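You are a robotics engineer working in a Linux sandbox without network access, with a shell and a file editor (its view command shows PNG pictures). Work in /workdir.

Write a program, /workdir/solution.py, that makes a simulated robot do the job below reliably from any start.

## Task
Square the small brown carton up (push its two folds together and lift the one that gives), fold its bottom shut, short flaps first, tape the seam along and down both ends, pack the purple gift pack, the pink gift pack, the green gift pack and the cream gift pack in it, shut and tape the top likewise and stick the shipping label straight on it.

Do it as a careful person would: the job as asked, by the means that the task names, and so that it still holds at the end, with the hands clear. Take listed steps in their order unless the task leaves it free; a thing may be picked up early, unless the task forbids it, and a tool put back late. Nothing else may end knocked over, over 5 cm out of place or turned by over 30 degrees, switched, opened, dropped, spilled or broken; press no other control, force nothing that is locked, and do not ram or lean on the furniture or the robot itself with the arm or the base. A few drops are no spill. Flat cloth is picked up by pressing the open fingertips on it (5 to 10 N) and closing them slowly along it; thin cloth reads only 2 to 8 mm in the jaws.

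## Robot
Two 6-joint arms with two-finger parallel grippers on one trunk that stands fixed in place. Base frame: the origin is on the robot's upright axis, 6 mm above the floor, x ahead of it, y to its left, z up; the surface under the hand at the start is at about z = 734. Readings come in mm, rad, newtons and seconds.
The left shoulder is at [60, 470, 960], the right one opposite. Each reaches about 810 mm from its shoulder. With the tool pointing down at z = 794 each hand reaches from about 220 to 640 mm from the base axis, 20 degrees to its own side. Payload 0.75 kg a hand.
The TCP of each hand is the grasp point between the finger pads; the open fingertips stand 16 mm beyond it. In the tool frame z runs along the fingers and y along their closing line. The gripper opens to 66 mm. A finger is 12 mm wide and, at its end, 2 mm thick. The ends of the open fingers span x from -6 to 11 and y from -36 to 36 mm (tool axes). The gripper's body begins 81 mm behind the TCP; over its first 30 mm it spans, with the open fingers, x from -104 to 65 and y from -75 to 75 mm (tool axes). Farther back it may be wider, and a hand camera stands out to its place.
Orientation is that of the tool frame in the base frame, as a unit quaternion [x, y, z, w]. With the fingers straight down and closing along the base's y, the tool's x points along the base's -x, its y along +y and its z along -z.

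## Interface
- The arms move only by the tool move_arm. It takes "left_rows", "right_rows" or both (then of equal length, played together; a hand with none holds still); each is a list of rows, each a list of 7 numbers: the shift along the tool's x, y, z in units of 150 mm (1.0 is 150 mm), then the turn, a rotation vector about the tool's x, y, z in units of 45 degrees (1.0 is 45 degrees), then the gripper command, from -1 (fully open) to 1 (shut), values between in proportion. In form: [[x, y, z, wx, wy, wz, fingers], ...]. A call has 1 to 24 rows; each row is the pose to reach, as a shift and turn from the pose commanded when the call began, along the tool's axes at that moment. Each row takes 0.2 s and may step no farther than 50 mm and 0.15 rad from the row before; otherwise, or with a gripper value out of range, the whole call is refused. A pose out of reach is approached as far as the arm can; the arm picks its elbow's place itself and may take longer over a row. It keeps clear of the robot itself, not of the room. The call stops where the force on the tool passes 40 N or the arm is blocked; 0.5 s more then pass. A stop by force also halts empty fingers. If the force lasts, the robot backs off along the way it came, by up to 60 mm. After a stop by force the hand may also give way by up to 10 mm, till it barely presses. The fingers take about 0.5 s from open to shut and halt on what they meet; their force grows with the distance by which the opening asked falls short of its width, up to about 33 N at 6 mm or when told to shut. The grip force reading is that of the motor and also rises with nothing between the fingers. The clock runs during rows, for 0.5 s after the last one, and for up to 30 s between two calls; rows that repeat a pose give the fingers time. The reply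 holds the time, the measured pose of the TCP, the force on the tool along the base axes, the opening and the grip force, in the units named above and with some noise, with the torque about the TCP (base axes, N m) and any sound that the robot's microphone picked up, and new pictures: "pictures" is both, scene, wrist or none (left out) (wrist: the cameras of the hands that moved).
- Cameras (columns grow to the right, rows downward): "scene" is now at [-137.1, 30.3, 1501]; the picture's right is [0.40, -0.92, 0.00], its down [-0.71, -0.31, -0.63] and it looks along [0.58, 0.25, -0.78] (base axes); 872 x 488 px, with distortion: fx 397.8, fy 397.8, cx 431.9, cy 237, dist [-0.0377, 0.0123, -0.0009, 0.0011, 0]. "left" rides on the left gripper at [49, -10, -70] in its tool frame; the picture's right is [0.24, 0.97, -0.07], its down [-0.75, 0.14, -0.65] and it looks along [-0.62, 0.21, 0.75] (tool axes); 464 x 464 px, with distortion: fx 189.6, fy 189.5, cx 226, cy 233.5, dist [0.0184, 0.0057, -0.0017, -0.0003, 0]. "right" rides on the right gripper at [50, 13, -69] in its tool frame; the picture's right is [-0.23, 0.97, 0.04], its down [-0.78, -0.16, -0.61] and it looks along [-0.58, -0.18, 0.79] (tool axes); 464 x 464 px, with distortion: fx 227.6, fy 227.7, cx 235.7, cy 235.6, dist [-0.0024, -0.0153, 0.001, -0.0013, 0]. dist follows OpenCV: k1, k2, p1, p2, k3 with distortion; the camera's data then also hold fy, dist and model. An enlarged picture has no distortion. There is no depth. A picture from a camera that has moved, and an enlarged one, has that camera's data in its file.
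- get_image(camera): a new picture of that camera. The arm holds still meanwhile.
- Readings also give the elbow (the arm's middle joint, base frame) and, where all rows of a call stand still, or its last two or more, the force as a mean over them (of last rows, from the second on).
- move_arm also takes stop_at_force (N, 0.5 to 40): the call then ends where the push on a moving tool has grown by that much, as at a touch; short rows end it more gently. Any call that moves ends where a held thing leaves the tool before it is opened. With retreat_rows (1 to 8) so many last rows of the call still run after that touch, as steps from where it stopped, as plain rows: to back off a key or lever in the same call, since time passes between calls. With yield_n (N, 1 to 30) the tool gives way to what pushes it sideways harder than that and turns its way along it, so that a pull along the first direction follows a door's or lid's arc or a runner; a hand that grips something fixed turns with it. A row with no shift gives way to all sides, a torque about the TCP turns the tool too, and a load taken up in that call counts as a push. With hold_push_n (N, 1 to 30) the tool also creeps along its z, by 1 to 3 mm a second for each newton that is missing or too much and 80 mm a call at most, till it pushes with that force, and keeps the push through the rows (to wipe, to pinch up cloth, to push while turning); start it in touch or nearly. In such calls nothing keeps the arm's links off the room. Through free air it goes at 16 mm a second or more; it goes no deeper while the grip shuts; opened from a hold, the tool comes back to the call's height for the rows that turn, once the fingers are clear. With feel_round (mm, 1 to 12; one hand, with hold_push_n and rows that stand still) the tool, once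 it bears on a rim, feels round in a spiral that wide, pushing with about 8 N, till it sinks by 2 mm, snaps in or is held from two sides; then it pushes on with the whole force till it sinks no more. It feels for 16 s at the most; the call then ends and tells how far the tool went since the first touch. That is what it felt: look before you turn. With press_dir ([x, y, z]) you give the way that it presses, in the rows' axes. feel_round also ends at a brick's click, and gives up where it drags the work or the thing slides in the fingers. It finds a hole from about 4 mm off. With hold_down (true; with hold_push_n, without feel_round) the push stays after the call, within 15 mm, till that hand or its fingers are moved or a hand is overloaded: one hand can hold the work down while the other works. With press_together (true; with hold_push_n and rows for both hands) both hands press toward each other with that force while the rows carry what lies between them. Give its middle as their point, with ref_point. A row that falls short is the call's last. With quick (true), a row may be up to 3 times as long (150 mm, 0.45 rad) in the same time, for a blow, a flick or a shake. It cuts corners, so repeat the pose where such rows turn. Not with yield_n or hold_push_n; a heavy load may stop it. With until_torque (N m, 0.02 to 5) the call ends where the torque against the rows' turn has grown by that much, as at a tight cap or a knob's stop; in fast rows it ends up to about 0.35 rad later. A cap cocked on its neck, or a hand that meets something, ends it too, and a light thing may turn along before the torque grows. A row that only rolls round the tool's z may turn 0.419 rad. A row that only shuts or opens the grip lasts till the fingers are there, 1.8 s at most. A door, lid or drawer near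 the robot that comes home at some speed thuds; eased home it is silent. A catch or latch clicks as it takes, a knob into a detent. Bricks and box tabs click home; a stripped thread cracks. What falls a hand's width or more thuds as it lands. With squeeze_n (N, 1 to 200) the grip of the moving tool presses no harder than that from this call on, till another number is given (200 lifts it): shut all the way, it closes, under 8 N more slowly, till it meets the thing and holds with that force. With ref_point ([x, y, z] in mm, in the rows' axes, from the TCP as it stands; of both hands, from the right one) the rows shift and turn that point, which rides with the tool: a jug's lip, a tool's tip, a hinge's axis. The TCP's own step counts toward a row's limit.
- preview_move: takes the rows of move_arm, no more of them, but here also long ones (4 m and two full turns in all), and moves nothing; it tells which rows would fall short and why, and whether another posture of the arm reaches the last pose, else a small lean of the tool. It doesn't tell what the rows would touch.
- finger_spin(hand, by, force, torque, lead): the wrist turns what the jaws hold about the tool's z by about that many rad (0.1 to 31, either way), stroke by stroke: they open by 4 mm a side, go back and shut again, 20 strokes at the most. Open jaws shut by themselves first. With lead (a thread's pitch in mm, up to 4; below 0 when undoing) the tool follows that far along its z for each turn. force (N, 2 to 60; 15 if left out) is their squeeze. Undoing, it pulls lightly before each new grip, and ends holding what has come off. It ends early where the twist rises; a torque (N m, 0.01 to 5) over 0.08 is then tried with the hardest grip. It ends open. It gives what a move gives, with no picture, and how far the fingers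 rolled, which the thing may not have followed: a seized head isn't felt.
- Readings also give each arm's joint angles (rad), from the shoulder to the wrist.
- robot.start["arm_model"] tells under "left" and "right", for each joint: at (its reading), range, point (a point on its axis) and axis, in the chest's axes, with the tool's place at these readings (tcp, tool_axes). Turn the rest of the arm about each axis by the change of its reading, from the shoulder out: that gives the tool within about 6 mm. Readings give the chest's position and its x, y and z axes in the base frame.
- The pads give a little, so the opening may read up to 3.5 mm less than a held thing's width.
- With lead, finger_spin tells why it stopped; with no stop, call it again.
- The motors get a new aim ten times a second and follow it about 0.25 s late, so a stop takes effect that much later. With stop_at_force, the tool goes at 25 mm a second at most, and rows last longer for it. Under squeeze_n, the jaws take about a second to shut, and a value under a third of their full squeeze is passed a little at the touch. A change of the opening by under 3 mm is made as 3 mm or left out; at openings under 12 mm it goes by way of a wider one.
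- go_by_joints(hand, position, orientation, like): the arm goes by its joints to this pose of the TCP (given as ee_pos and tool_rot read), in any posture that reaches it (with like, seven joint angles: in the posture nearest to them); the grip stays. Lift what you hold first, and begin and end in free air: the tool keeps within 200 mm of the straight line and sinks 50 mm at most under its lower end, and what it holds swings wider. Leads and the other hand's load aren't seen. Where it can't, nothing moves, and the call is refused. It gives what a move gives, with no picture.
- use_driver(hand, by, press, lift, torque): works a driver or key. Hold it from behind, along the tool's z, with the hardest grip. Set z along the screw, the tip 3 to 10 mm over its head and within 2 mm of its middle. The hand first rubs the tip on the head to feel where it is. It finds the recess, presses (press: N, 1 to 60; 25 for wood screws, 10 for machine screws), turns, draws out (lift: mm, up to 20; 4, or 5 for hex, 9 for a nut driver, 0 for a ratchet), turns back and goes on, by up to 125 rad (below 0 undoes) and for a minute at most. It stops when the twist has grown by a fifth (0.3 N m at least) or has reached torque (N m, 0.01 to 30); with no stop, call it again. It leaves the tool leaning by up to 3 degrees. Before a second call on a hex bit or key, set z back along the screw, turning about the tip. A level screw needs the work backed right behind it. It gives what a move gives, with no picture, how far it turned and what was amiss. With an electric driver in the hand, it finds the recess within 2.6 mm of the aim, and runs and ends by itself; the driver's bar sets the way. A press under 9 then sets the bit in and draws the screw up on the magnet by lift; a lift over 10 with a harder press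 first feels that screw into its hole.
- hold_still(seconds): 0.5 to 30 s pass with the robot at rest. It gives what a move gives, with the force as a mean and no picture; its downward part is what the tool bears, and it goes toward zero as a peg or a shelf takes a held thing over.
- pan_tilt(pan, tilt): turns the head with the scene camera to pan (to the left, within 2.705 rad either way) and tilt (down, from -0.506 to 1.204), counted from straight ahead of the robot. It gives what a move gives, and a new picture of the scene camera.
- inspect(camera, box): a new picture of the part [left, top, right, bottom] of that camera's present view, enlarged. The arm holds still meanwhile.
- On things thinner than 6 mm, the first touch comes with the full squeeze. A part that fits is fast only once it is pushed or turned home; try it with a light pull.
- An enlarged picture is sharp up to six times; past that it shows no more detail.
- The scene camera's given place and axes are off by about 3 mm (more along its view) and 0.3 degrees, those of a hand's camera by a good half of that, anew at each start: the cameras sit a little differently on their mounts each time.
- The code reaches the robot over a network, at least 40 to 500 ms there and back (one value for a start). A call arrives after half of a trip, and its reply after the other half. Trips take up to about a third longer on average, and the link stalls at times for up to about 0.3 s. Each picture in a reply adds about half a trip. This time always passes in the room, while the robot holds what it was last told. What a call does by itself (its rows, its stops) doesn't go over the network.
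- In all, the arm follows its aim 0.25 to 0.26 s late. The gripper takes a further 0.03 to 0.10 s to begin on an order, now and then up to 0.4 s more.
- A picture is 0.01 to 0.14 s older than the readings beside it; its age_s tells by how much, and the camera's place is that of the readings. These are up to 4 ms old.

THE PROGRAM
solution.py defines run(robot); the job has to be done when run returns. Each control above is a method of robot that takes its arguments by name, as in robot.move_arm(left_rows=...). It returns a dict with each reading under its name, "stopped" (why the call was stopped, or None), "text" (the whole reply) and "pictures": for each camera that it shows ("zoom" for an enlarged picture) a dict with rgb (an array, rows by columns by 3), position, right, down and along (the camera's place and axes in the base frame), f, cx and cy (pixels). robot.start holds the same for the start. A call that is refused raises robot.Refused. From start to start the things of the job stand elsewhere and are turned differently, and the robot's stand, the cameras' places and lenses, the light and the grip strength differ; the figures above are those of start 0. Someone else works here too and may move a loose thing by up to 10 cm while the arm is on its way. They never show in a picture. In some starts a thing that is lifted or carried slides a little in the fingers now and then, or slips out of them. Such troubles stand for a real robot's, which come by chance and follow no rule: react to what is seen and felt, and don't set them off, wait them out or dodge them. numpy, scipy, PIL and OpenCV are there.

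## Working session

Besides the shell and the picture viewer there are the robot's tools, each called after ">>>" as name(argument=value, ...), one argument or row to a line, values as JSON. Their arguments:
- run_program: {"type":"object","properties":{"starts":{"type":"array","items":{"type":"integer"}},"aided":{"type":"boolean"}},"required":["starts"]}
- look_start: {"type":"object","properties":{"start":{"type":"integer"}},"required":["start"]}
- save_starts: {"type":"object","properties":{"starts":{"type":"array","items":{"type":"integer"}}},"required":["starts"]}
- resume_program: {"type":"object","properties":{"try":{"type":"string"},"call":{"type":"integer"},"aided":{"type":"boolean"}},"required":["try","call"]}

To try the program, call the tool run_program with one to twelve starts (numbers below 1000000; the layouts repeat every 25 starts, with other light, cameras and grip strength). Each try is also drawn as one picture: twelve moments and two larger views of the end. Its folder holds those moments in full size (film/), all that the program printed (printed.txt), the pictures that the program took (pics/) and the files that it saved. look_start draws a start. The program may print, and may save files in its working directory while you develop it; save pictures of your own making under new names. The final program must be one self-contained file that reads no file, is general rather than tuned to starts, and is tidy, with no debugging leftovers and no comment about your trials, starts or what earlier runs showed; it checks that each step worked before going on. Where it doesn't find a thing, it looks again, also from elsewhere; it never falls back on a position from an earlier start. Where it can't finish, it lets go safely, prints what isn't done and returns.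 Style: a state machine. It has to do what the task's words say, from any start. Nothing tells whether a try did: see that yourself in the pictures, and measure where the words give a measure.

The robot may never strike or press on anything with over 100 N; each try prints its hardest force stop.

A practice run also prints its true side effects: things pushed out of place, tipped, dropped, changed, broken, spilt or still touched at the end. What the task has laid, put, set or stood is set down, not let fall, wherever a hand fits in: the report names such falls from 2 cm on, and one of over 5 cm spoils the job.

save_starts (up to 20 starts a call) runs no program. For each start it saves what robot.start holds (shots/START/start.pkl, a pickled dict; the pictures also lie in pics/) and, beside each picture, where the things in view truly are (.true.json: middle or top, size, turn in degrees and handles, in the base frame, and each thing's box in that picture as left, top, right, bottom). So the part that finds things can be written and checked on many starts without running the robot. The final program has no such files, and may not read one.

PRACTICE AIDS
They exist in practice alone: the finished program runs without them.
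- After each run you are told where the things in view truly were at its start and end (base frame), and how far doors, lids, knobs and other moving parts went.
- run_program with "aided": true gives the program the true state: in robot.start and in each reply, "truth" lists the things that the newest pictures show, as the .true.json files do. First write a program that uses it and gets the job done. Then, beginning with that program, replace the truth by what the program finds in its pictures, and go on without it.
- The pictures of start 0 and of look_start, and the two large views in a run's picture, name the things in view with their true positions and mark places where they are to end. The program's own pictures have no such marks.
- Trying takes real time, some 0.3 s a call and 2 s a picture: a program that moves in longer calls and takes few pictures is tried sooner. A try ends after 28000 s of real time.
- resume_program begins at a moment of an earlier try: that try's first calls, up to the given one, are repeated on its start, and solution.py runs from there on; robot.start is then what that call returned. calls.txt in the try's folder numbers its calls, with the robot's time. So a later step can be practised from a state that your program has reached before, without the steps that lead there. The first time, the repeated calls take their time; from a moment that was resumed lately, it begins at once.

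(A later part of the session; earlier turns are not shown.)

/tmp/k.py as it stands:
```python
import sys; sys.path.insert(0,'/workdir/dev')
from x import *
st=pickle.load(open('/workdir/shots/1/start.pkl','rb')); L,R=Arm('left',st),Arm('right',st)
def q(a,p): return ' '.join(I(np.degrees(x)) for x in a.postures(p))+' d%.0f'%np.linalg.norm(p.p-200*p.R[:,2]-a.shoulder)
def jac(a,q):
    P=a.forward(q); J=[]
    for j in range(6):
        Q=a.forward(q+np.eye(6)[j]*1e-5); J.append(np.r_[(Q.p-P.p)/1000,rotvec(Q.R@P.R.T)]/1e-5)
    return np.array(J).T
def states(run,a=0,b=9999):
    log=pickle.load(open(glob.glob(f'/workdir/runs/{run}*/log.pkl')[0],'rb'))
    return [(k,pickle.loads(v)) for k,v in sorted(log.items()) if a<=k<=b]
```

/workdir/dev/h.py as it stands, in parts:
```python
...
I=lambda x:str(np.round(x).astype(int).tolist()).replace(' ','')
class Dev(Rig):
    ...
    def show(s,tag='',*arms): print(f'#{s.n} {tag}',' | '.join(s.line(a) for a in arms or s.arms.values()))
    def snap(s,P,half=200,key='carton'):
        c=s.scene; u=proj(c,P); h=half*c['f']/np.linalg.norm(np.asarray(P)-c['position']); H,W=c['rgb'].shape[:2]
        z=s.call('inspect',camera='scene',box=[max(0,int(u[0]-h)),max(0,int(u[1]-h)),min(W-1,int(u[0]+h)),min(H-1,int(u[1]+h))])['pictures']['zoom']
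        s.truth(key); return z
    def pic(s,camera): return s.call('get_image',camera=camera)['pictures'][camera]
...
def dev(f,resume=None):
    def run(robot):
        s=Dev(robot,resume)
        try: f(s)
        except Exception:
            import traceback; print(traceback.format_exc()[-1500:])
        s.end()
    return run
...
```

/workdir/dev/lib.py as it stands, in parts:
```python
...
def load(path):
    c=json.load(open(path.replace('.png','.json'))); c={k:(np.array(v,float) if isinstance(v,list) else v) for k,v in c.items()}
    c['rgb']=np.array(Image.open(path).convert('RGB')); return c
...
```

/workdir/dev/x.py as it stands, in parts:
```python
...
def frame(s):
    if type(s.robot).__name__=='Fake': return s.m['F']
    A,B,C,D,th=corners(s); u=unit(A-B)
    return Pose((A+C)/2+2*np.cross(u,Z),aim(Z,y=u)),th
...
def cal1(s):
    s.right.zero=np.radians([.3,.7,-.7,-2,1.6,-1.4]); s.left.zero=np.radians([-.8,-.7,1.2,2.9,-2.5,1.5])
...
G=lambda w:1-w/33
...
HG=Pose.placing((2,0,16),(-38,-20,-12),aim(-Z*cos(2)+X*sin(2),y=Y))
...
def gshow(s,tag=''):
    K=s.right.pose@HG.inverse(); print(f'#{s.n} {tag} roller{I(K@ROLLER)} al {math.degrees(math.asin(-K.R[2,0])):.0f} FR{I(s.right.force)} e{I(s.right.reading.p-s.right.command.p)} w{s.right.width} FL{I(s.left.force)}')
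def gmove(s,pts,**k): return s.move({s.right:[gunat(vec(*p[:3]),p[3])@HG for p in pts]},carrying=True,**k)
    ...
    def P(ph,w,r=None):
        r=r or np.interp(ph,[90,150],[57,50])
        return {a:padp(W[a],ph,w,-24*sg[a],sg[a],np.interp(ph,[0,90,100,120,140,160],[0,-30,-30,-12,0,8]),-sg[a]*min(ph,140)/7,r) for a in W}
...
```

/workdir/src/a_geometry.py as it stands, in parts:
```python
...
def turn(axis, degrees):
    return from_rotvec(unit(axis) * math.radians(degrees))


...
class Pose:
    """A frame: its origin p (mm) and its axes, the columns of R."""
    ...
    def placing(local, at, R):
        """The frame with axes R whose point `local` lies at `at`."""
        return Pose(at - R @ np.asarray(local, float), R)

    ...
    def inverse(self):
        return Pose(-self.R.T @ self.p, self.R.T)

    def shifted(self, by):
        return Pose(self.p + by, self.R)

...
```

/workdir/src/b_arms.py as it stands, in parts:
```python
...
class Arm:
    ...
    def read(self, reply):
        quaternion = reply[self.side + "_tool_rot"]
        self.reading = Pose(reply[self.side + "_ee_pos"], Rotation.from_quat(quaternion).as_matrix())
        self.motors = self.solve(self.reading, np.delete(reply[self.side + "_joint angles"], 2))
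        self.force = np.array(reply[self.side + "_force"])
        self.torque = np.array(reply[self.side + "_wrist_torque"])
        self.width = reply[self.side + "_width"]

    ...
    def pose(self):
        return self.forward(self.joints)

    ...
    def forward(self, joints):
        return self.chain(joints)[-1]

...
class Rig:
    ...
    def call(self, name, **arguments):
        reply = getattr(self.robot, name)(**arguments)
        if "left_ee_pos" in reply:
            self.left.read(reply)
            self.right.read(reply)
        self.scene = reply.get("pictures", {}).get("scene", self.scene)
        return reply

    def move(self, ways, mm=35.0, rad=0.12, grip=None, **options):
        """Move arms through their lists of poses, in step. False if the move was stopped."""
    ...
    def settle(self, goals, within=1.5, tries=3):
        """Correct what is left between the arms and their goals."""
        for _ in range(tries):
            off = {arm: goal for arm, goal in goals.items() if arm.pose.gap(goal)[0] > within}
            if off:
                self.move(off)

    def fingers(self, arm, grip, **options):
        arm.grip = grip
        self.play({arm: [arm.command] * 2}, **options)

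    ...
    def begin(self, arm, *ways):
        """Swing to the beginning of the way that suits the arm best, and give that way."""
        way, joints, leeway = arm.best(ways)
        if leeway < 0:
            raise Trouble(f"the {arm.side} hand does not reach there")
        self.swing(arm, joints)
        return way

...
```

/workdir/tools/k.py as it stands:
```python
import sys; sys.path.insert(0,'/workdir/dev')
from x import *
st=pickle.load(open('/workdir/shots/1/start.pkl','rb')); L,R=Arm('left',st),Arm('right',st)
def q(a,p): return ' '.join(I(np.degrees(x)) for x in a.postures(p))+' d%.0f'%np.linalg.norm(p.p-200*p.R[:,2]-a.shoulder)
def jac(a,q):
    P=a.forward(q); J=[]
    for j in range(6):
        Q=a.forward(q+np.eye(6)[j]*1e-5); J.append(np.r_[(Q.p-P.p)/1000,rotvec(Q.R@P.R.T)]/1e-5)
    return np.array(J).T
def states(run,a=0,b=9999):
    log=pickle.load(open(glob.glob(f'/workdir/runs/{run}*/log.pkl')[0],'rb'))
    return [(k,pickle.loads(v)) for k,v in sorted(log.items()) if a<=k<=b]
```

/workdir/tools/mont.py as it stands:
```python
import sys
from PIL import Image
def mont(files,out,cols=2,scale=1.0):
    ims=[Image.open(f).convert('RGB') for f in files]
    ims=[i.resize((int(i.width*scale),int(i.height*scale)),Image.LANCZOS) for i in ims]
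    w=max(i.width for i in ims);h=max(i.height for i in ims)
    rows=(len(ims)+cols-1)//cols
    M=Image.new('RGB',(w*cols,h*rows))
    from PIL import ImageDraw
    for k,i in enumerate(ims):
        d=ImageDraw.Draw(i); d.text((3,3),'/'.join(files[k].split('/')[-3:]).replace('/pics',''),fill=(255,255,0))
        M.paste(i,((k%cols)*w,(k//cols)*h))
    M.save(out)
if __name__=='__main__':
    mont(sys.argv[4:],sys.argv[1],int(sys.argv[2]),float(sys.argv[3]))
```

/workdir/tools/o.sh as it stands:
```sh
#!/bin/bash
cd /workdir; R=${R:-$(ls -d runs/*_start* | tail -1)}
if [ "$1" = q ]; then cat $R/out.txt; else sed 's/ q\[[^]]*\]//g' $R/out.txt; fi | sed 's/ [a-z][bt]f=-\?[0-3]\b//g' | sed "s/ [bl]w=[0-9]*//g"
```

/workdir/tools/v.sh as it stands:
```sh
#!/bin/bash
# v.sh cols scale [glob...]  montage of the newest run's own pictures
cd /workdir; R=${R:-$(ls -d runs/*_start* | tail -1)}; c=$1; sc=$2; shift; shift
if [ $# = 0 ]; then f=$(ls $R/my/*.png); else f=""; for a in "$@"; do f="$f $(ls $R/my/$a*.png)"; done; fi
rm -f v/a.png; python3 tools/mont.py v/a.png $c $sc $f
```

View /workdir/v/a.png

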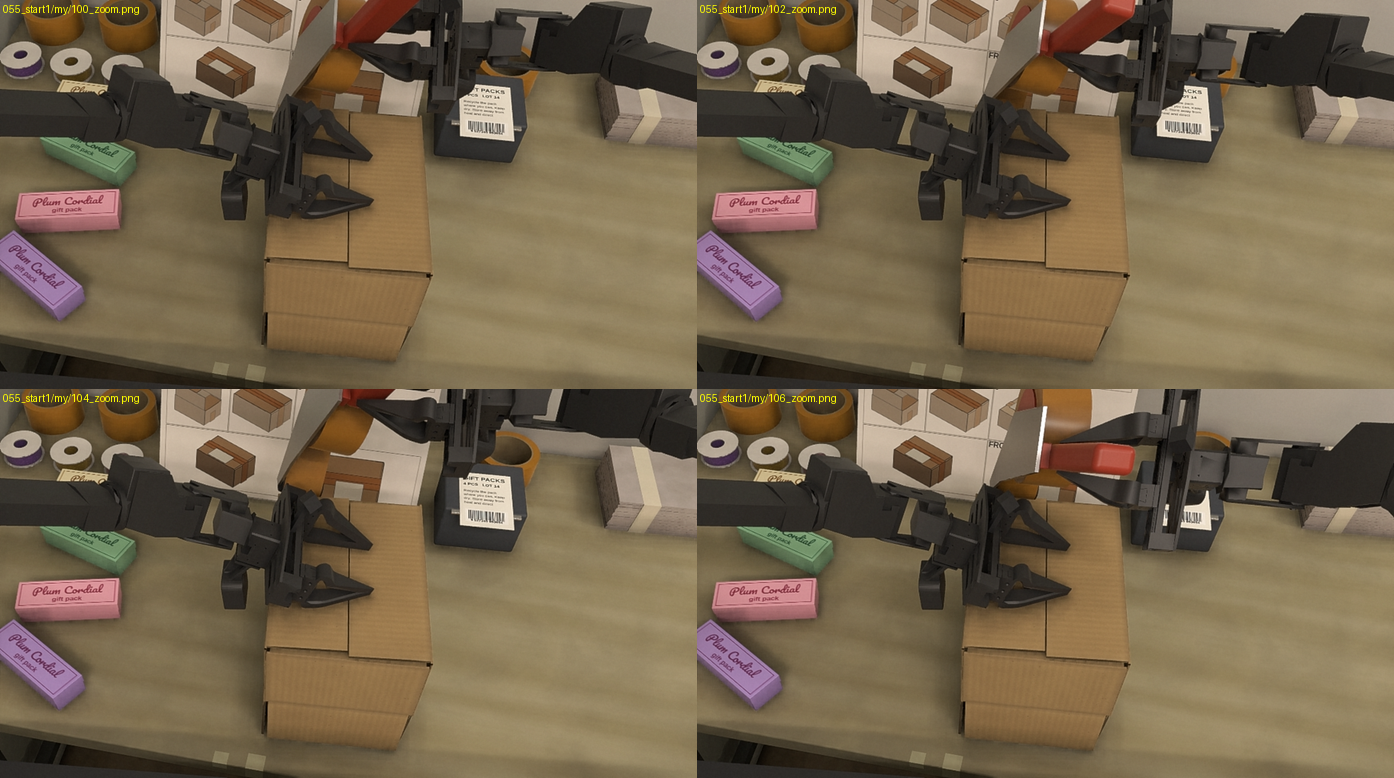

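```bash
cd /workdir && python3 - <<'EOF'
exec(open('tools/k.py').read())
for f in ['runs/054_start1/my/097_zoom.json']+sorted(glob.glob('runs/055_start1/my/*.json')):
    j=json.load(open(f)); t=j['truth'].get('red tape gun'); P=R.forward(np.array(j['arms']['right']['q']))@HG.inverse()
    print(f[-13:],I(P.p),np.round(P.R[:,2],2).tolist(),t and {k:v for k,v in t.items() if k not in('name','box')})
EOF
R=runs/046_start1 tools/o.sh | cut -c1-150; ls v
```

```text
097_zoom.json [492,-200,1122] [-0.0, -1.0, 0.0] {'centre': [490.0, -194.0, 1124.0], 'size': [307.0, 125.0, 58.0], 'yaw': -1.0, 'tilt': 90, 'foot_top_z': [959.0, 1288.0], 'handles': [[429.0, -194.0, 1197.0]]}
100_zoom.json [544,-53,1010] [0.01, -1.0, 0.01] {'centre': [542.0, -34.0, 1013.0], 'size': [307.0, 125.0, 58.0], 'yaw': 40.0, 'tilt': 108, 'foot_top_z': [847.0, 1179.0], 'handles': [[487.0, -67.0, 1083.0]]}
102_zoom.json [525,-63,1017] [-0.03, -1.0, -0.0] {'centre': [524.0, -45.0, 1020.0], 'size': [307.0, 125.0, 58.0], 'yaw': 33.0, 'tilt': 108, 'foot_top_z': [857.0, 1183.0], 'handles': [[461.0, -75.0, 1085.0]]}
104_zoom.json [516,-55,1069] [-0.01, -1.0, 0.01] {'centre': [514.0, -38.0, 1071.0], 'size': [307.0, 125.0, 58.0], 'yaw': 35.0, 'tilt': 107, 'foot_top_z': [906.0, 1236.0], 'handles': [[455.0, -68.0, 1139.0]]}
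106_zoom.json [427,-59,1077] [-0.03, -1.0, -0.01] {'centre': [427.0, -46.0, 1080.0], 'size': [307.0, 125.0, 58.0], 'yaw': 17.0, 'tilt': 100, 'foot_top_z': [935.0, 1226.0], 'handles': [[345.0, -66.0, 1123.0]]}
#96  l p[396,18,929] e[4,-3,5] F[-2,1,19] w65.9
#100  r p[409,-460,768] e[1,1,0] F[0,0,2] w21.8
#102  r p[473,-135,1152] e[0,-1,-12] F[1,0,-1] w21.8
#102  roller[537,-131,983] al 60 FR[1,0,-1] e[0,-1,-12] w21.8 FL[-3,2,23]
#103  roller[586,29,950] al 62 FR[-10,-8,-6] e[1,0,-25] w21.8 FL[-3,2,22]
#104 TRUTH [red tape gun [562,36,1101] yaw -2.0 tilt 89]
#105  roller[587,33,866] al 63 FR[1,2,-1] e[1,3,-16] w21.8 FL[-2,3,22]
#106   !! ['stopped in row 5 (right hand): the arm was blocked; the commanded pose is now the measured one']
#106 575 roller[586,22,833] al 63 FR[0,-1,-2] e[0,0,0] w21.8 FL[-2,0,3]
#107   !! ['stopped in row 9 (right hand): the arm was blocked; the commanded pose is now the measured one']
#107 566 roller[585,20,832] al 63 FR[-5,-3,-1] e[0,0,0] w21.8 FL[-1,0,3]
#108 push roller[586,18,832] al 62 FR[7,2,2] e[-2,-3,-1] w21.8 FL[-1,0,3]
#109   !! ['stopped in row 10 (right hand): the arm was blocked; the commanded pose is now the measured one']
#109 900 roller[581,16,838] al 63 FR[1,-1,-2] e[0,0,0] w21.8 FL[-1,1,4]
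#110   !! ['stopped in row 6 (right hand): the arm was blocked; the commanded pose is now the measured one']
#110 928 roller[580,13,834] al 63 FR[3,1,-2] e[0,0,0] w21.8 FL[-2,2,2]
#111 TRUTH [ [424,-60,872] yaw 1.0 tilt 90] [red tape gun [559,23,986] yaw -6.0 tilt 88] bbf=88 fbf=89 ftf=5 lbf=90 rbf=90
#112   !! ['stopped in row 9 (right hand): the arm was blocked; the commanded pose is now the measured one']
#112  roller[581,8,832] al 63 FR[1,1,-3] e[0,0,0] w21.8 FL[-2,2,2]
#114  roller[547,17,860] al 41 FR[21,2,8] e[44,-17,-17] w21.8 FL[-11,1,-2]
#115 TRUTH [ [369,-62,872] yaw 4.0 tilt 90] [red tape gun [469,13,992] yaw 0.0 tilt 97] bbf=89 fbf=90 lbf=90 rbf=90 rw=88
#117  l p[387,75,930] e[4,-5,1] F[-4,7,21] w65.9
#118 TRUTH [ [351,-52,872] yaw 5.0 tilt 90] [red tape gun [446,27,991] yaw 1.0 tilt 95] bbf=90 fbf=90 lbf=90 rbf=90 rw=88
#119  roller[473,21,877] al 34 FR[16,2,3] e[31,-7,-27] w25.2 FL[-4,2,22]
#120  roller[423,15,873] al 34 FR[20,0,0] e[42,-9,-44] w28.5 FL[-7,2,22]
#121  roller[398,-2,863] al 33 FR[30,-2,2] e[73,-17,-51] w30.0 FL[-6,0,21]
#122 TRUTH [ [294,-55,872] yaw -11.0 tilt 90] [red tape gun [309,3,996] yaw -5.0 tilt 96] bbf=90 btf=8 fbf=77 lbf=90
#124   !! ['heard: rip, rip']
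#125  roller[313,32,894] al 34 FR[3,-1,8] e[15,0,-43] w27.4 FL[-8,3,22]
#126   !! ['heard: rip', 'stopped in row 5 (right hand): the arm was blocked; the commanded pose is now the measured one']
#126  roller[350,39,877] al 27 FR[1,0,0] e[0,0,0] w28.9 FL[0,-2,2]
#127 TRUTH [ [298,-53,872] yaw -11.0 tilt 90] [red tape gun [250,28,998] yaw 0.0 tilt 94] bbf=90 btf=10 fbf=90 lbf=90 rbf=90 rw=88
#128  roller[376,50,911] al 45 FR[-5,-5,2] e[17,1,-3] w25.9 FL[2,4,3]
#129  roller[401,57,938] al 54 FR[-6,-6,3] e[18,-2,8] w22.6 FL[3,1,2]
#130  roller[421,60,946] al 66 FR[-7,-7,-1] e[23,-2,-6] w21.8 FL[3,1,2]
#131 TRUTH [ [298,-58,875] yaw -11.0 tilt 91] [red tape gun [406,51,1092] yaw -20.0 tilt 83] bbf=90 btf=6 fbf=90 lbf=90 rbf=90 rw=88
a.png
b.png
left.png
right.png
```

View /workdir/runs/055_start1/film.png

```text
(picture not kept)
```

```bash
cd /workdir && grep -A1 -E '^#(98|99) ' runs/055_start1/full.txt | cut -c1-200; cat >> dev/x.py <<'EOF'
def guntruth(s):
    t=s.T['red tape gun']; K=s.right.pose@HG.inverse()
    print('   gun',t['yaw'],t['tilt'],I(K.inverse()@vec(*t['centre'])),I(K.inverse()@vec(*t['handles'][0])))
EOF
cat > solution.py <<'EOF'
import sys; sys.path.insert(0,'/workdir/dev')
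from x import *
def f(s):
    L,R=s.left,s.right; F,th=frame(s); M=F.p; y=M[1]; xf=M[0]+123.5; xn=M[0]-123.5; zt=M[2]+52.3
    def go(tag,pts,**k):
        ok=gmove(s,[(x,y,z,a) for x,z,a in pts],**k); gshow(s,tag); s.pic('right'); s.snap(M+Z*30,230); guntruth(s); assert ok
    s.pic('right'); guntruth(s)
    go('side',[(xf+40,zt+60,62)],mm=20)
    go('down',[(xf+40,zt-58,62)],mm=12)
    go('in',[(xf+7,zt-58,62)],mm=5)
    go('up',[(xf+7,zt,62)],mm=5)
    go('over',[(xf+6,zt+6,58),(xf,zt+8,54),(xf-55,zt+8,48)],mm=5)
run=dev(f,('054',97))
EOF
python3 tools/dry.py
```

```text
#98 t=164.0 move_arm r p[509,-57,1147] e[62,146,-24] F[-9,-4,-6] w21.8 q[26,29,68,91,64,56]
#99 t=166.7 move_arm r p[509,-57,1033] e[2,-1,-137] F[1,1,-2] w21.8 q[26,36,79,100,66,36]
#100 t=None inspect
dry ok
```

>>> resume_program(
  try="054_start1",
  call=97,
  aided=true,
)

```text
start 1: the program ran to its end; ended at 182 s after 16 calls; force stops 0; side effects: order carton front bottom is still touched; order gun is still touched; order carton back bottom is still touched; picture: runs/056_start1/film.png
truly, at the start (base frame, mm): small brown carton middle [378.0, 60.0, 737.0], turned -99.0 degrees; purple gift pack middle [364.0, 347.0, 752.0], turned -127.0 degrees; small brown carton inside top [334.0, 67.0, 824.0], turned -99.0 degrees; pink gift pack middle [479.0, 327.0, 752.0], turned -82.0 degrees; green gift pack middle [597.0, 325.0, 752.0], turned -115.0 degrees; cream gift pack middle [710.0, 328.0, 752.0], turned -96.0 degrees; shipping label middle [672.0, -265.0, 811.0], turned -93.0 degrees; small brown carton back wall middle [352.0, -108.0, 747.0], turned to 178.0 degrees (shut 90.0, open 0.0); small brown carton back bottom flap middle [260.0, -94.0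, 747.0], turned to 0.0 degrees (shut 90.0, open 0.0); small brown carton back top flap middle [445.0, -122.0, 747.0], turned to 0.0 degrees (shut 90.0, open 0.0); small brown carton left wall middle [383.0, 95.0, 744.0], turned to 2.0 degrees (shut 90.0, open 0.0); small brown carton front bottom flap middle [285.0, 74.0, 737.0], turned to 0.0 degrees (shut 90.0, open 0.0); small brown carton front top flap middle [471.0, 46.0, 737.0], turned to 0.0 degrees (shut 90.0, open 0.0); small brown carton left bottom flap middle [294.0, 108.0, 744.0], turned to 0.0 degrees (shut 90.0, open 0.0); small brown carton left top flap middle [472.0, 81.0, 744.0], turned to 0.0 degrees (shut 90.0, open 0.0); red tape gun middle [443.0, -438.0, 765.0], turned 4.0 degrees
truly, at the end (base frame, mm): small brown carton middle [402.0, -141.0, 872.0], turned 0.0 degrees; purple gift pack middle [364.0, 347.0, 752.0], turned -127.0 degrees; small brown carton inside top [402.0, -54.0, 917.0], turned 0.0 degrees; pink gift pack middle [479.0, 327.0, 752.0], turned -82.0 degrees; green gift pack middle [597.0, 325.0, 752.0], turned -115.0 degrees; cream gift pack middle [710.0, 328.0, 752.0], turned -96.0 degrees; shipping label middle [672.0, -265.0, 811.0], turned -93.0 degrees; small brown carton front bottom flap middle [402.0, -97.0, 922.0], turned to 90.4 degrees (shut 90.0, open 0.0); small brown carton back bottom flap middle [408.0, -10.0, 923.0], turned to 89.9 degrees (shut 90.0, open 0.0); red tape gun middle [428.0, -46.0, 1080.0], turned 17.0 degrees; small brown carton left bottom flap middle [326.0, -56.0, 916.0], turned to 93.8 degrees (shut 90.0, open 0.0); small brown carton right bottom flap middle [484.0, -52.0, 918.0], turned to 91.0 degrees (shut 90.0, open 0.0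); small brown carton back wall middle [408.0, 33.0, 872.0], turned to 92.2 degrees (shut 90.0, open 0.0); small brown carton left wall middle [283.0, -54.0, 872.0], turned to 87.8 degrees (shut 90.0, open 0.0); small brown carton right wall middle [527.0, -53.0, 872.0], turned to 87.8 degrees (shut 90.0, open 0.0); small brown carton front top flap middle [402.0, -138.0, 778.0], turned to 3.8 degrees (shut 90.0, open 0.0)
truly, parts that move: small brown carton back wall turns from 90 (shut) to 0 (open) degrees: 178 at the start, 92.2 to 178 on the way, 92.2 at the end; small brown carton back bottom flap turns from 90 (shut) to 0 (open) degrees: 0 at the start, 0 to 89.9 on the way, 89.9 at the end; small brown carton back top flap turns from 90 (shut) to 0 (open) degrees: 0 at the start, 0 to 0 on the way, 0 at the end; small brown carton left wall turns from 90 (shut) to 0 (open) degrees: 2 at the start, 2 to 87.8 on the way, 87.8 at the end; small brown carton front bottom flap turns from 90 (shut) to 0 (open) degrees: 0 at the start, 0 to 90.4 on the way, 90.4 at the end; small brown carton front top flap turns from 90 (shut) to 0 (open) degrees: 0 at the start, 0 to 3.8 on the way, 3.8 at the end; small brown carton left bottom flap turns from 90 (shut) to 0 (open) degrees: 0 at the start, 0 to 93.8 on the way, 93.8 at the end; small brown carton left top flap turns from 90 (shut) to 0 (open) degrees: 0 at the start, 0 to 0 on the way, 0 at the end
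```

```bash
cd /workdir && tools/o.sh; tools/v.sh 3 1 '*right'
```

```text
   gun 39.0 108 [-3,-2,-20] [-91,-18,14]
#99 side roller[566,-54,975] al 63 FR[-9,-5,-7] e[1,-1,-21] w21.8 FL[-2,1,22]
#101 TRUTH [ [402,-140,872] yaw 0.0 tilt 90] bbf=90 fbf=90 ftf=4 lbf=94 rbf=93 rw=88
   gun 39.0 108 [-4,0,-19] [-91,-17,14]
#102 down roller[565,-53,861] al 63 FR[1,1,-1] e[0,0,-14] w21.8 FL[-2,2,22]
#104 TRUTH [ [402,-140,872] yaw 0.0 tilt 90] bbf=90 fbf=90 ftf=4 lbf=94 rbf=93 rw=88
   gun 40.0 108 [-3,-1,-19] [-91,-18,15]
#105 in roller[555,-62,870] al 60 FR[15,4,-6] e[17,-8,-35] w21.8 FL[-2,2,22]
#107 TRUTH [ [402,-140,872] yaw 0.0 tilt 90] bbf=90 fbf=90 ftf=4 lbf=94 rbf=91 rw=88
   gun 34.0 109 [-3,0,-18] [-90,-21,15]
#108 up roller[539,-55,922] al 61 FR[2,-1,-7] e[9,1,-41] w21.8 FL[-1,2,22]
#110 TRUTH [ [402,-140,872] yaw 0.0 tilt 90] bbf=90 fbf=90 ftf=4 lbf=94 rbf=91 rw=88
   gun 35.0 107 [-4,-1,-17] [-91,-20,13]
#111 over roller[491,-59,941] al 46 FR[14,4,-4] e[16,-2,-23] w23.3 FL[-4,2,20]
#113 TRUTH [ [402,-141,872] yaw 0.0 tilt 90] bbf=90 fbf=90 ftf=4 lbf=94 rbf=91 rw=88
   gun 17.0 100 [-2,3,-13] [-90,-26,10]
```

View /workdir/v/a.png

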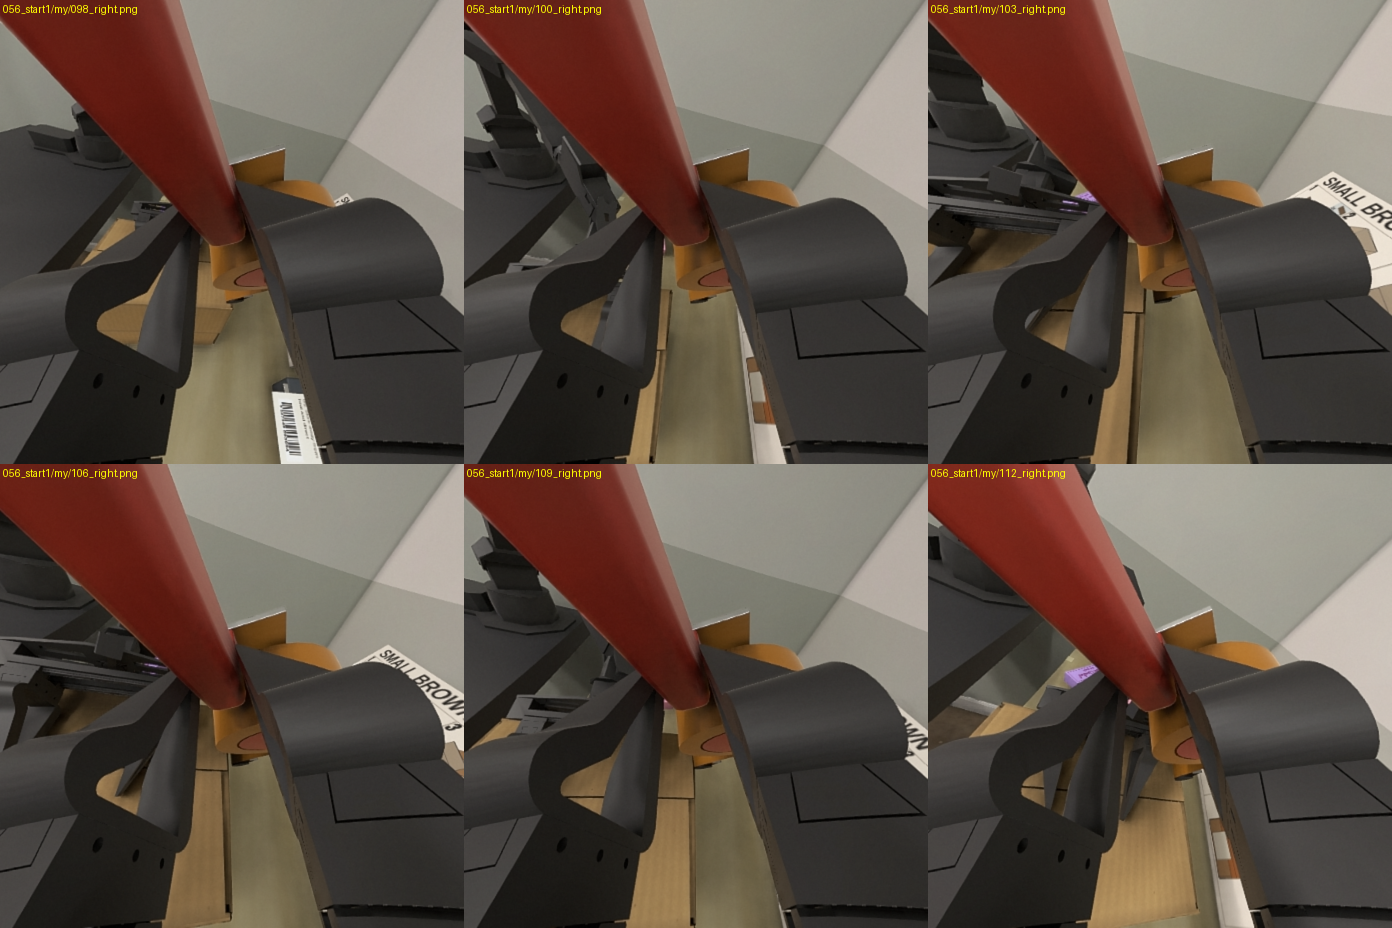

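```bash
cd /workdir && cat > solution.py <<'EOF'
import sys; sys.path.insert(0,'/workdir/dev')
from x import *
def f(s):
    cal1(s); L,R=s.left,s.right; s.call('pan_tilt',pan=-.35,tilt=.87)
    def gun():
        s.call('get_image',camera='scene'); return s.T['red tape gun']
    s.move({R:Pose((350,-350,1000),R.pose.R)})
    for tilt,a0,sg in((2,-38,1),(25,-25,-1),(40,-22,-1),(55,-22,-1)):
        t=gun(); K=Pose(t['centre'],turn(Z,t['yaw']))
        g=K@Pose.placing((2,0,16),(a0,-20,-16),aim(-Z*cos(tilt)+X*sin(tilt),y=Y*sg))
        try: s.begin(R,[g.shifted(Z*110),g])
        except Trouble: print('no',tilt); continue
        s.move({R:g},grip=G(50),mm=15,squeeze_n=200); s.settle({R:g}); s.fingers(R,SHUT); s.show(str(tilt),R); s.snap(K.p,200,'none')
        R.load=4; s.move({R:g.shifted(Z*35)},mm=8)
        for n in(200,26,20,15,11,8,6):
            s.fingers(R,SHUT,squeeze_n=n); r=s.call('hold_still',seconds=1); t=gun(); print(n,r.get('right_finger_force'),R.width,t['tilt'],end=' | ')
            if t['tilt']>7: break
        print(); s.move({R:g},mm=8); R.load=0; s.fingers(R,G(50),squeeze_n=200); s.move({R:g.shifted(Z*110)})
run=dev(f)
EOF
python3 tools/dry.py
```

```text
dry ok
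```

>>> run_program(
  starts=[1],
  aided=true,
)

```text
start 1: the program ran to its end; ended at 29 s after 23 calls; force stops 0; side effects: none; picture: runs/057_start1/film.png
truly, at the start (base frame, mm): small brown carton middle [378.0, 60.0, 737.0], turned -99.0 degrees; purple gift pack middle [364.0, 347.0, 752.0], turned -127.0 degrees; small brown carton inside top [334.0, 67.0, 824.0], turned -99.0 degrees; pink gift pack middle [479.0, 327.0, 752.0], turned -82.0 degrees; green gift pack middle [597.0, 325.0, 752.0], turned -115.0 degrees; cream gift pack middle [710.0, 328.0, 752.0], turned -96.0 degrees; shipping label middle [672.0, -265.0, 811.0], turned -93.0 degrees; small brown carton back wall middle [352.0, -108.0, 747.0], turned to 178.0 degrees (shut 90.0, open 0.0); small brown carton back bottom flap middle [260.0, -94.0, 747.0], turned to 0.0 degrees (shut 90.0, open 0.0); small brown carton back top flap middle [445.0, -122.0, 747.0], turned to 0.0 degrees (shut 90.0, open 0.0); small brown carton left wall middle [383.0, 95.0, 744.0], turned to 2.0 degrees (shut 90.0, open 0.0); small brown carton front bottom flap middle [285.0, 74.0, 737.0], turned to 0.0 degrees (shut 90.0, open 0.0); small brown carton front top flap middle [471.0, 46.0, 737.0], turned to 0.0 degrees (shut 90.0, open 0.0); small brown carton left bottom flap middle [294.0, 108.0, 744.0], turned to 0.0 degrees (shut 90.0, open 0.0); small brown carton left top flap middle [472.0, 81.0, 744.0], turned to 0.0 degrees (shut 90.0, open 0.0); red tape gun middle [443.0, -438.0, 765.0], turned 4.0 degrees
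truly, at the end (base frame, mm): small brown carton middle [378.0, 60.0, 737.0], turned -99.0 degrees; purple gift pack middle [364.0, 347.0, 752.0], turned -127.0 degrees; small brown carton inside top [334.0, 67.0, 824.0], turned -99.0 degrees; pink gift pack middle [479.0, 327.0, 752.0], turned -82.0 degrees; green gift pack middle [597.0, 325.0, 752.0], turned -115.0 degrees; cream gift pack middle [710.0, 328.0, 752.0], turned -96.0 degrees; shipping label middle [672.0, -265.0, 811.0], turned -93.0 degrees; red tape gun middle [443.0, -438.0, 765.0], turned 4.0 degrees; white liner pad middle [453.0, -720.0, 748.0], turned -91.0 degrees; small brown carton right top flap middle [436.0, -156.0, 740.0], turned to -0.0 degrees (shut 90.0, open 0.0); small brown carton back top flap middle [445.0, -122.0, 747.0], turned to 0.0 degrees (shut 90.0, open 0.0); small brown carton left wall middle [383.0, 95.0, 744.0], turned to 2.0 degrees (shut 90.0, open 0.0); small brown carton left bottom flap middle [294.0, 108.0, 744.0], turned to 0.0 degrees (shut 90.0, open 0.0); label feeder middle [698.0, -266.0, 773.0], turned -93.0 degrees; small brown carton back wall middle [352.0, -108.0, 747.0], turned to 178.0 degrees (shut 90.0, open 0.0); small brown carton left top flap middle [472.0, 81.0, 744.0], turned to 0.0 degrees (shut 90.0, open 0.0)
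truly, parts that move: small brown carton back wall turns from 90 (shut) to 0 (open) degrees: 178 at the start, 178 to 178 on the way, 178 at the end; small brown carton back bottom flap turns from 90 (shut) to 0 (open) degrees: 0 at the start, 0 to 0 on the way, 0 at the end; small brown carton back top flap turns from 90 (shut) to 0 (open) degrees: 0 at the start, 0 to 0 on the way, 0 at the end; small brown carton left wall turns from 90 (shut) to 0 (open) degrees: 2 at the start, 2 to 2 on the way, 2 at the end; small brown carton front bottom flap turns from 90 (shut) to 0 (open) degrees: 0 at the start, 0 to 0 on the way, 0 at the end; small brown carton front top flap turns from 90 (shut) to 0 (open) degrees: 0 at the start, 0 to 0 on the way, 0 at the end; small brown carton left bottom flap turns from 90 (shut) to 0 (open) degrees: 0 at the start, 0 to 0 on the way, 0 at the end; small brown carton left top flap turns from 90 (shut) to 0 (open) degrees: 0 at the start, 0 to 0 on the way, 0 at the end
```

```bash
cd /workdir && tools/o.sh q; tools/v.sh 2 .9 '*zoom'
```

```text
#6 2 r p[407,-460,764] e[-1,1,0] F[-2,0,5] w21.8 q[2,23,123,0,32,-2]
200 33.0 21.8 1 | 26 33.2 21.8 1 | 20 20.1 21.8 10 | 
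no 25
no 40
no 55
```

View /workdir/v/a.png

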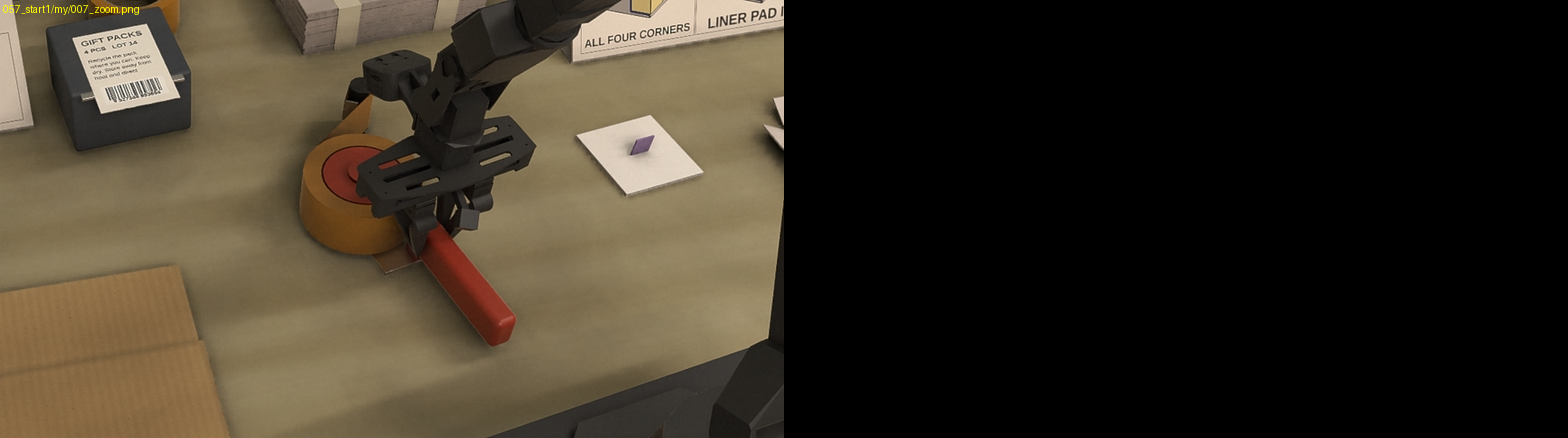

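```bash
cd /workdir && sed -i 's/for tilt,a0,sg in(.*/for tilt,a0,sg in((8,-30,1),(22,-22,1),(35,-18,1),(45,-18,1),(-20,-45,1)):/; s/for n in(200,26,20,15,11,8,6)/for n in(200,22,18,15,12,9,6)/' solution.py && python3 tools/dry.py
```

```text
dry ok
```

>>> run_program(
  starts=[1],
  aided=true,
)

```text
start 1: the program ran to its end; ended at 164 s after 129 calls; force stops 3, the hardest at 41 N; side effects: none; picture: runs/058_start1/film.png
truly, at the start (base frame, mm): small brown carton middle [378.0, 60.0, 737.0], turned -99.0 degrees; purple gift pack middle [364.0, 347.0, 752.0], turned -127.0 degrees; small brown carton inside top [334.0, 67.0, 824.0], turned -99.0 degrees; pink gift pack middle [479.0, 327.0, 752.0], turned -82.0 degrees; green gift pack middle [597.0, 325.0, 752.0], turned -115.0 degrees; cream gift pack middle [710.0, 328.0, 752.0], turned -96.0 degrees; shipping label middle [672.0, -265.0, 811.0], turned -93.0 degrees; small brown carton back wall middle [352.0, -108.0, 747.0], turned to 178.0 degrees (shut 90.0, open 0.0); small brown carton back bottom flap middle [260.0, -94.0, 747.0], turned to 0.0 degrees (shut 90.0, open 0.0); small brown carton back top flap middle [445.0, -122.0, 747.0], turned to 0.0 degrees (shut 90.0, open 0.0); small brown carton left wall middle [383.0, 95.0, 744.0], turned to 2.0 degrees (shut 90.0, open 0.0); small brown carton front bottom flap middle [285.0, 74.0, 737.0], turned to 0.0 degrees (shut 90.0, open 0.0); small brown carton front top flap middle [471.0, 46.0, 737.0], turned to 0.0 degrees (shut 90.0, open 0.0); small brown carton left bottom flap middle [294.0, 108.0, 744.0], turned to 0.0 degrees (shut 90.0, open 0.0); small brown carton left top flap middle [472.0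, 81.0, 744.0], turned to 0.0 degrees (shut 90.0, open 0.0); red tape gun middle [443.0, -438.0, 765.0], turned 4.0 degrees
truly, at the end (base frame, mm): small brown carton middle [378.0, 60.0, 737.0], turned -99.0 degrees; purple gift pack middle [364.0, 347.0, 752.0], turned -127.0 degrees; small brown carton inside top [334.0, 67.0, 824.0], turned -99.0 degrees; pink gift pack middle [479.0, 327.0, 752.0], turned -82.0 degrees; green gift pack middle [597.0, 325.0, 752.0], turned -115.0 degrees; cream gift pack middle [710.0, 328.0, 752.0], turned -96.0 degrees; shipping label middle [672.0, -265.0, 811.0], turned -93.0 degrees; red tape gun middle [514.0, -434.0, 765.0], turned -5.0 degrees; white liner pad middle [453.0, -720.0, 748.0], turned -91.0 degrees; label feeder middle [698.0, -266.0, 773.0], turned -93.0 degrees; small brown carton right top flap middle [436.0, -156.0, 740.0], turned to -0.0 degrees (shut 90.0, open 0.0); small brown carton back top flap middle [445.0, -122.0, 747.0], turned to 0.0 degrees (shut 90.0, open 0.0); bundle of greyboard middle [771.0, -585.0, 763.0], turned -94.0 degrees; small brown carton left wall middle [383.0, 95.0, 744.0], turned to 2.0 degrees (shut 90.0, open 0.0); small brown carton left bottom flap middle [294.0, 108.0, 744.0], turned to 0.0 degrees (shut 90.0, open 0.0); small brown carton back wall middle [352.0, -108.0, 747.0], turned to 178.0 degrees (shut 90.0, open 0.0)
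truly, parts that move: small brown carton back wall turns from 90 (shut) to 0 (open) degrees: 178 at the start, 178 to 178 on the way, 178 at the end; small brown carton back bottom flap turns from 90 (shut) to 0 (open) degrees: 0 at the start, 0 to 0 on the way, 0 at the end; small brown carton back top flap turns from 90 (shut) to 0 (open) degrees: 0 at the start, 0 to 0 on the way, 0 at the end; small brown carton left wall turns from 90 (shut) to 0 (open) degrees: 2 at the start, 2 to 2 on the way, 2 at the end; small brown carton front bottom flap turns from 90 (shut) to 0 (open) degrees: 0 at the start, 0 to 0 on the way, 0 at the end; small brown carton front top flap turns from 90 (shut) to 0 (open) degrees: 0 at the start, 0 to 0 on the way, 0 at the end; small brown carton left bottom flap turns from 90 (shut) to 0 (open) degrees: 0 at the start, 0 to 0 on the way, 0 at the end; small brown carton left top flap turns from 90 (shut) to 0 (open) degrees: 0 at the start, 0 to 0 on the way, 0 at the end
```

```bash
cd /workdir && tools/o.sh q; tools/v.sh 3 .7 '*zoom'
```

```text
#7 8 r p[414,-460,764] e[-4,2,-6] F[2,1,3] w21.8 q[1,22,126,1,24,-3]
#10   !! ['stopped in row 1 (right hand): the held thing left the tool; the commanded pose is now the measured one']
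200 25.3 0.0 0 | 22 25.0 0.0 0 | 18 25.1 0.0 0 | 15 25.1 0.0 0 | 12 25.2 0.0 0 | 9 24.8 0.0 0 | 6 25.0 0.0 0 | 
#32   !! ['stopped in row 6 (right hand): the force on the tool passed its limit at 40 N (the readings are from after the stop); the commanded pose is now the measured one']
#39 22 r p[423,-445,766] e[-1,-1,0] F[-1,2,4] w21.8 q[6,20,134,-47,5,55]
200 33.0 21.8 1 | 22 20.2 21.8 11 | 
#53   !! ['stopped in row 7 (right hand): the force on the tool passed its limit at 41 N (the readings are from after the stop); the commanded pose is now the measured one']
#57 35 r p[424,-445,765] e[-3,-2,3] F[-5,0,4] w21.8 q[7,22,142,-161,19,171]
200 32.9 21.8 3 | 22 19.9 21.8 7 | 18 20.3 21.8 7 | 15 16.8 21.8 7 | 12 13.4 21.8 7 | 9 9.7 21.8 7 | 6 6.5 21.8 7 | 
#86   !! ['stopped in row 8 (right hand): the force on the tool passed its limit at 40 N (the readings are from after the stop); the commanded pose is now the measured one']
#90 45 r p[452,-449,764] e[2,-1,6] F[0,0,7] w21.8 q[8,28,141,17,-34,-5]
200 33.1 21.8 3 | 22 20.6 21.8 3 | 18 20.1 21.8 3 | 15 16.1 21.8 3 | 12 13.5 21.8 3 | 9 10.7 21.8 3 | 6 6.7 22.2 3 | 
#121 -20 r p[463,-451,761] e[-5,1,-1] F[-5,0,8] w21.8 q[1,42,89,3,69,5]
200 33.1 21.8 9 | 
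```

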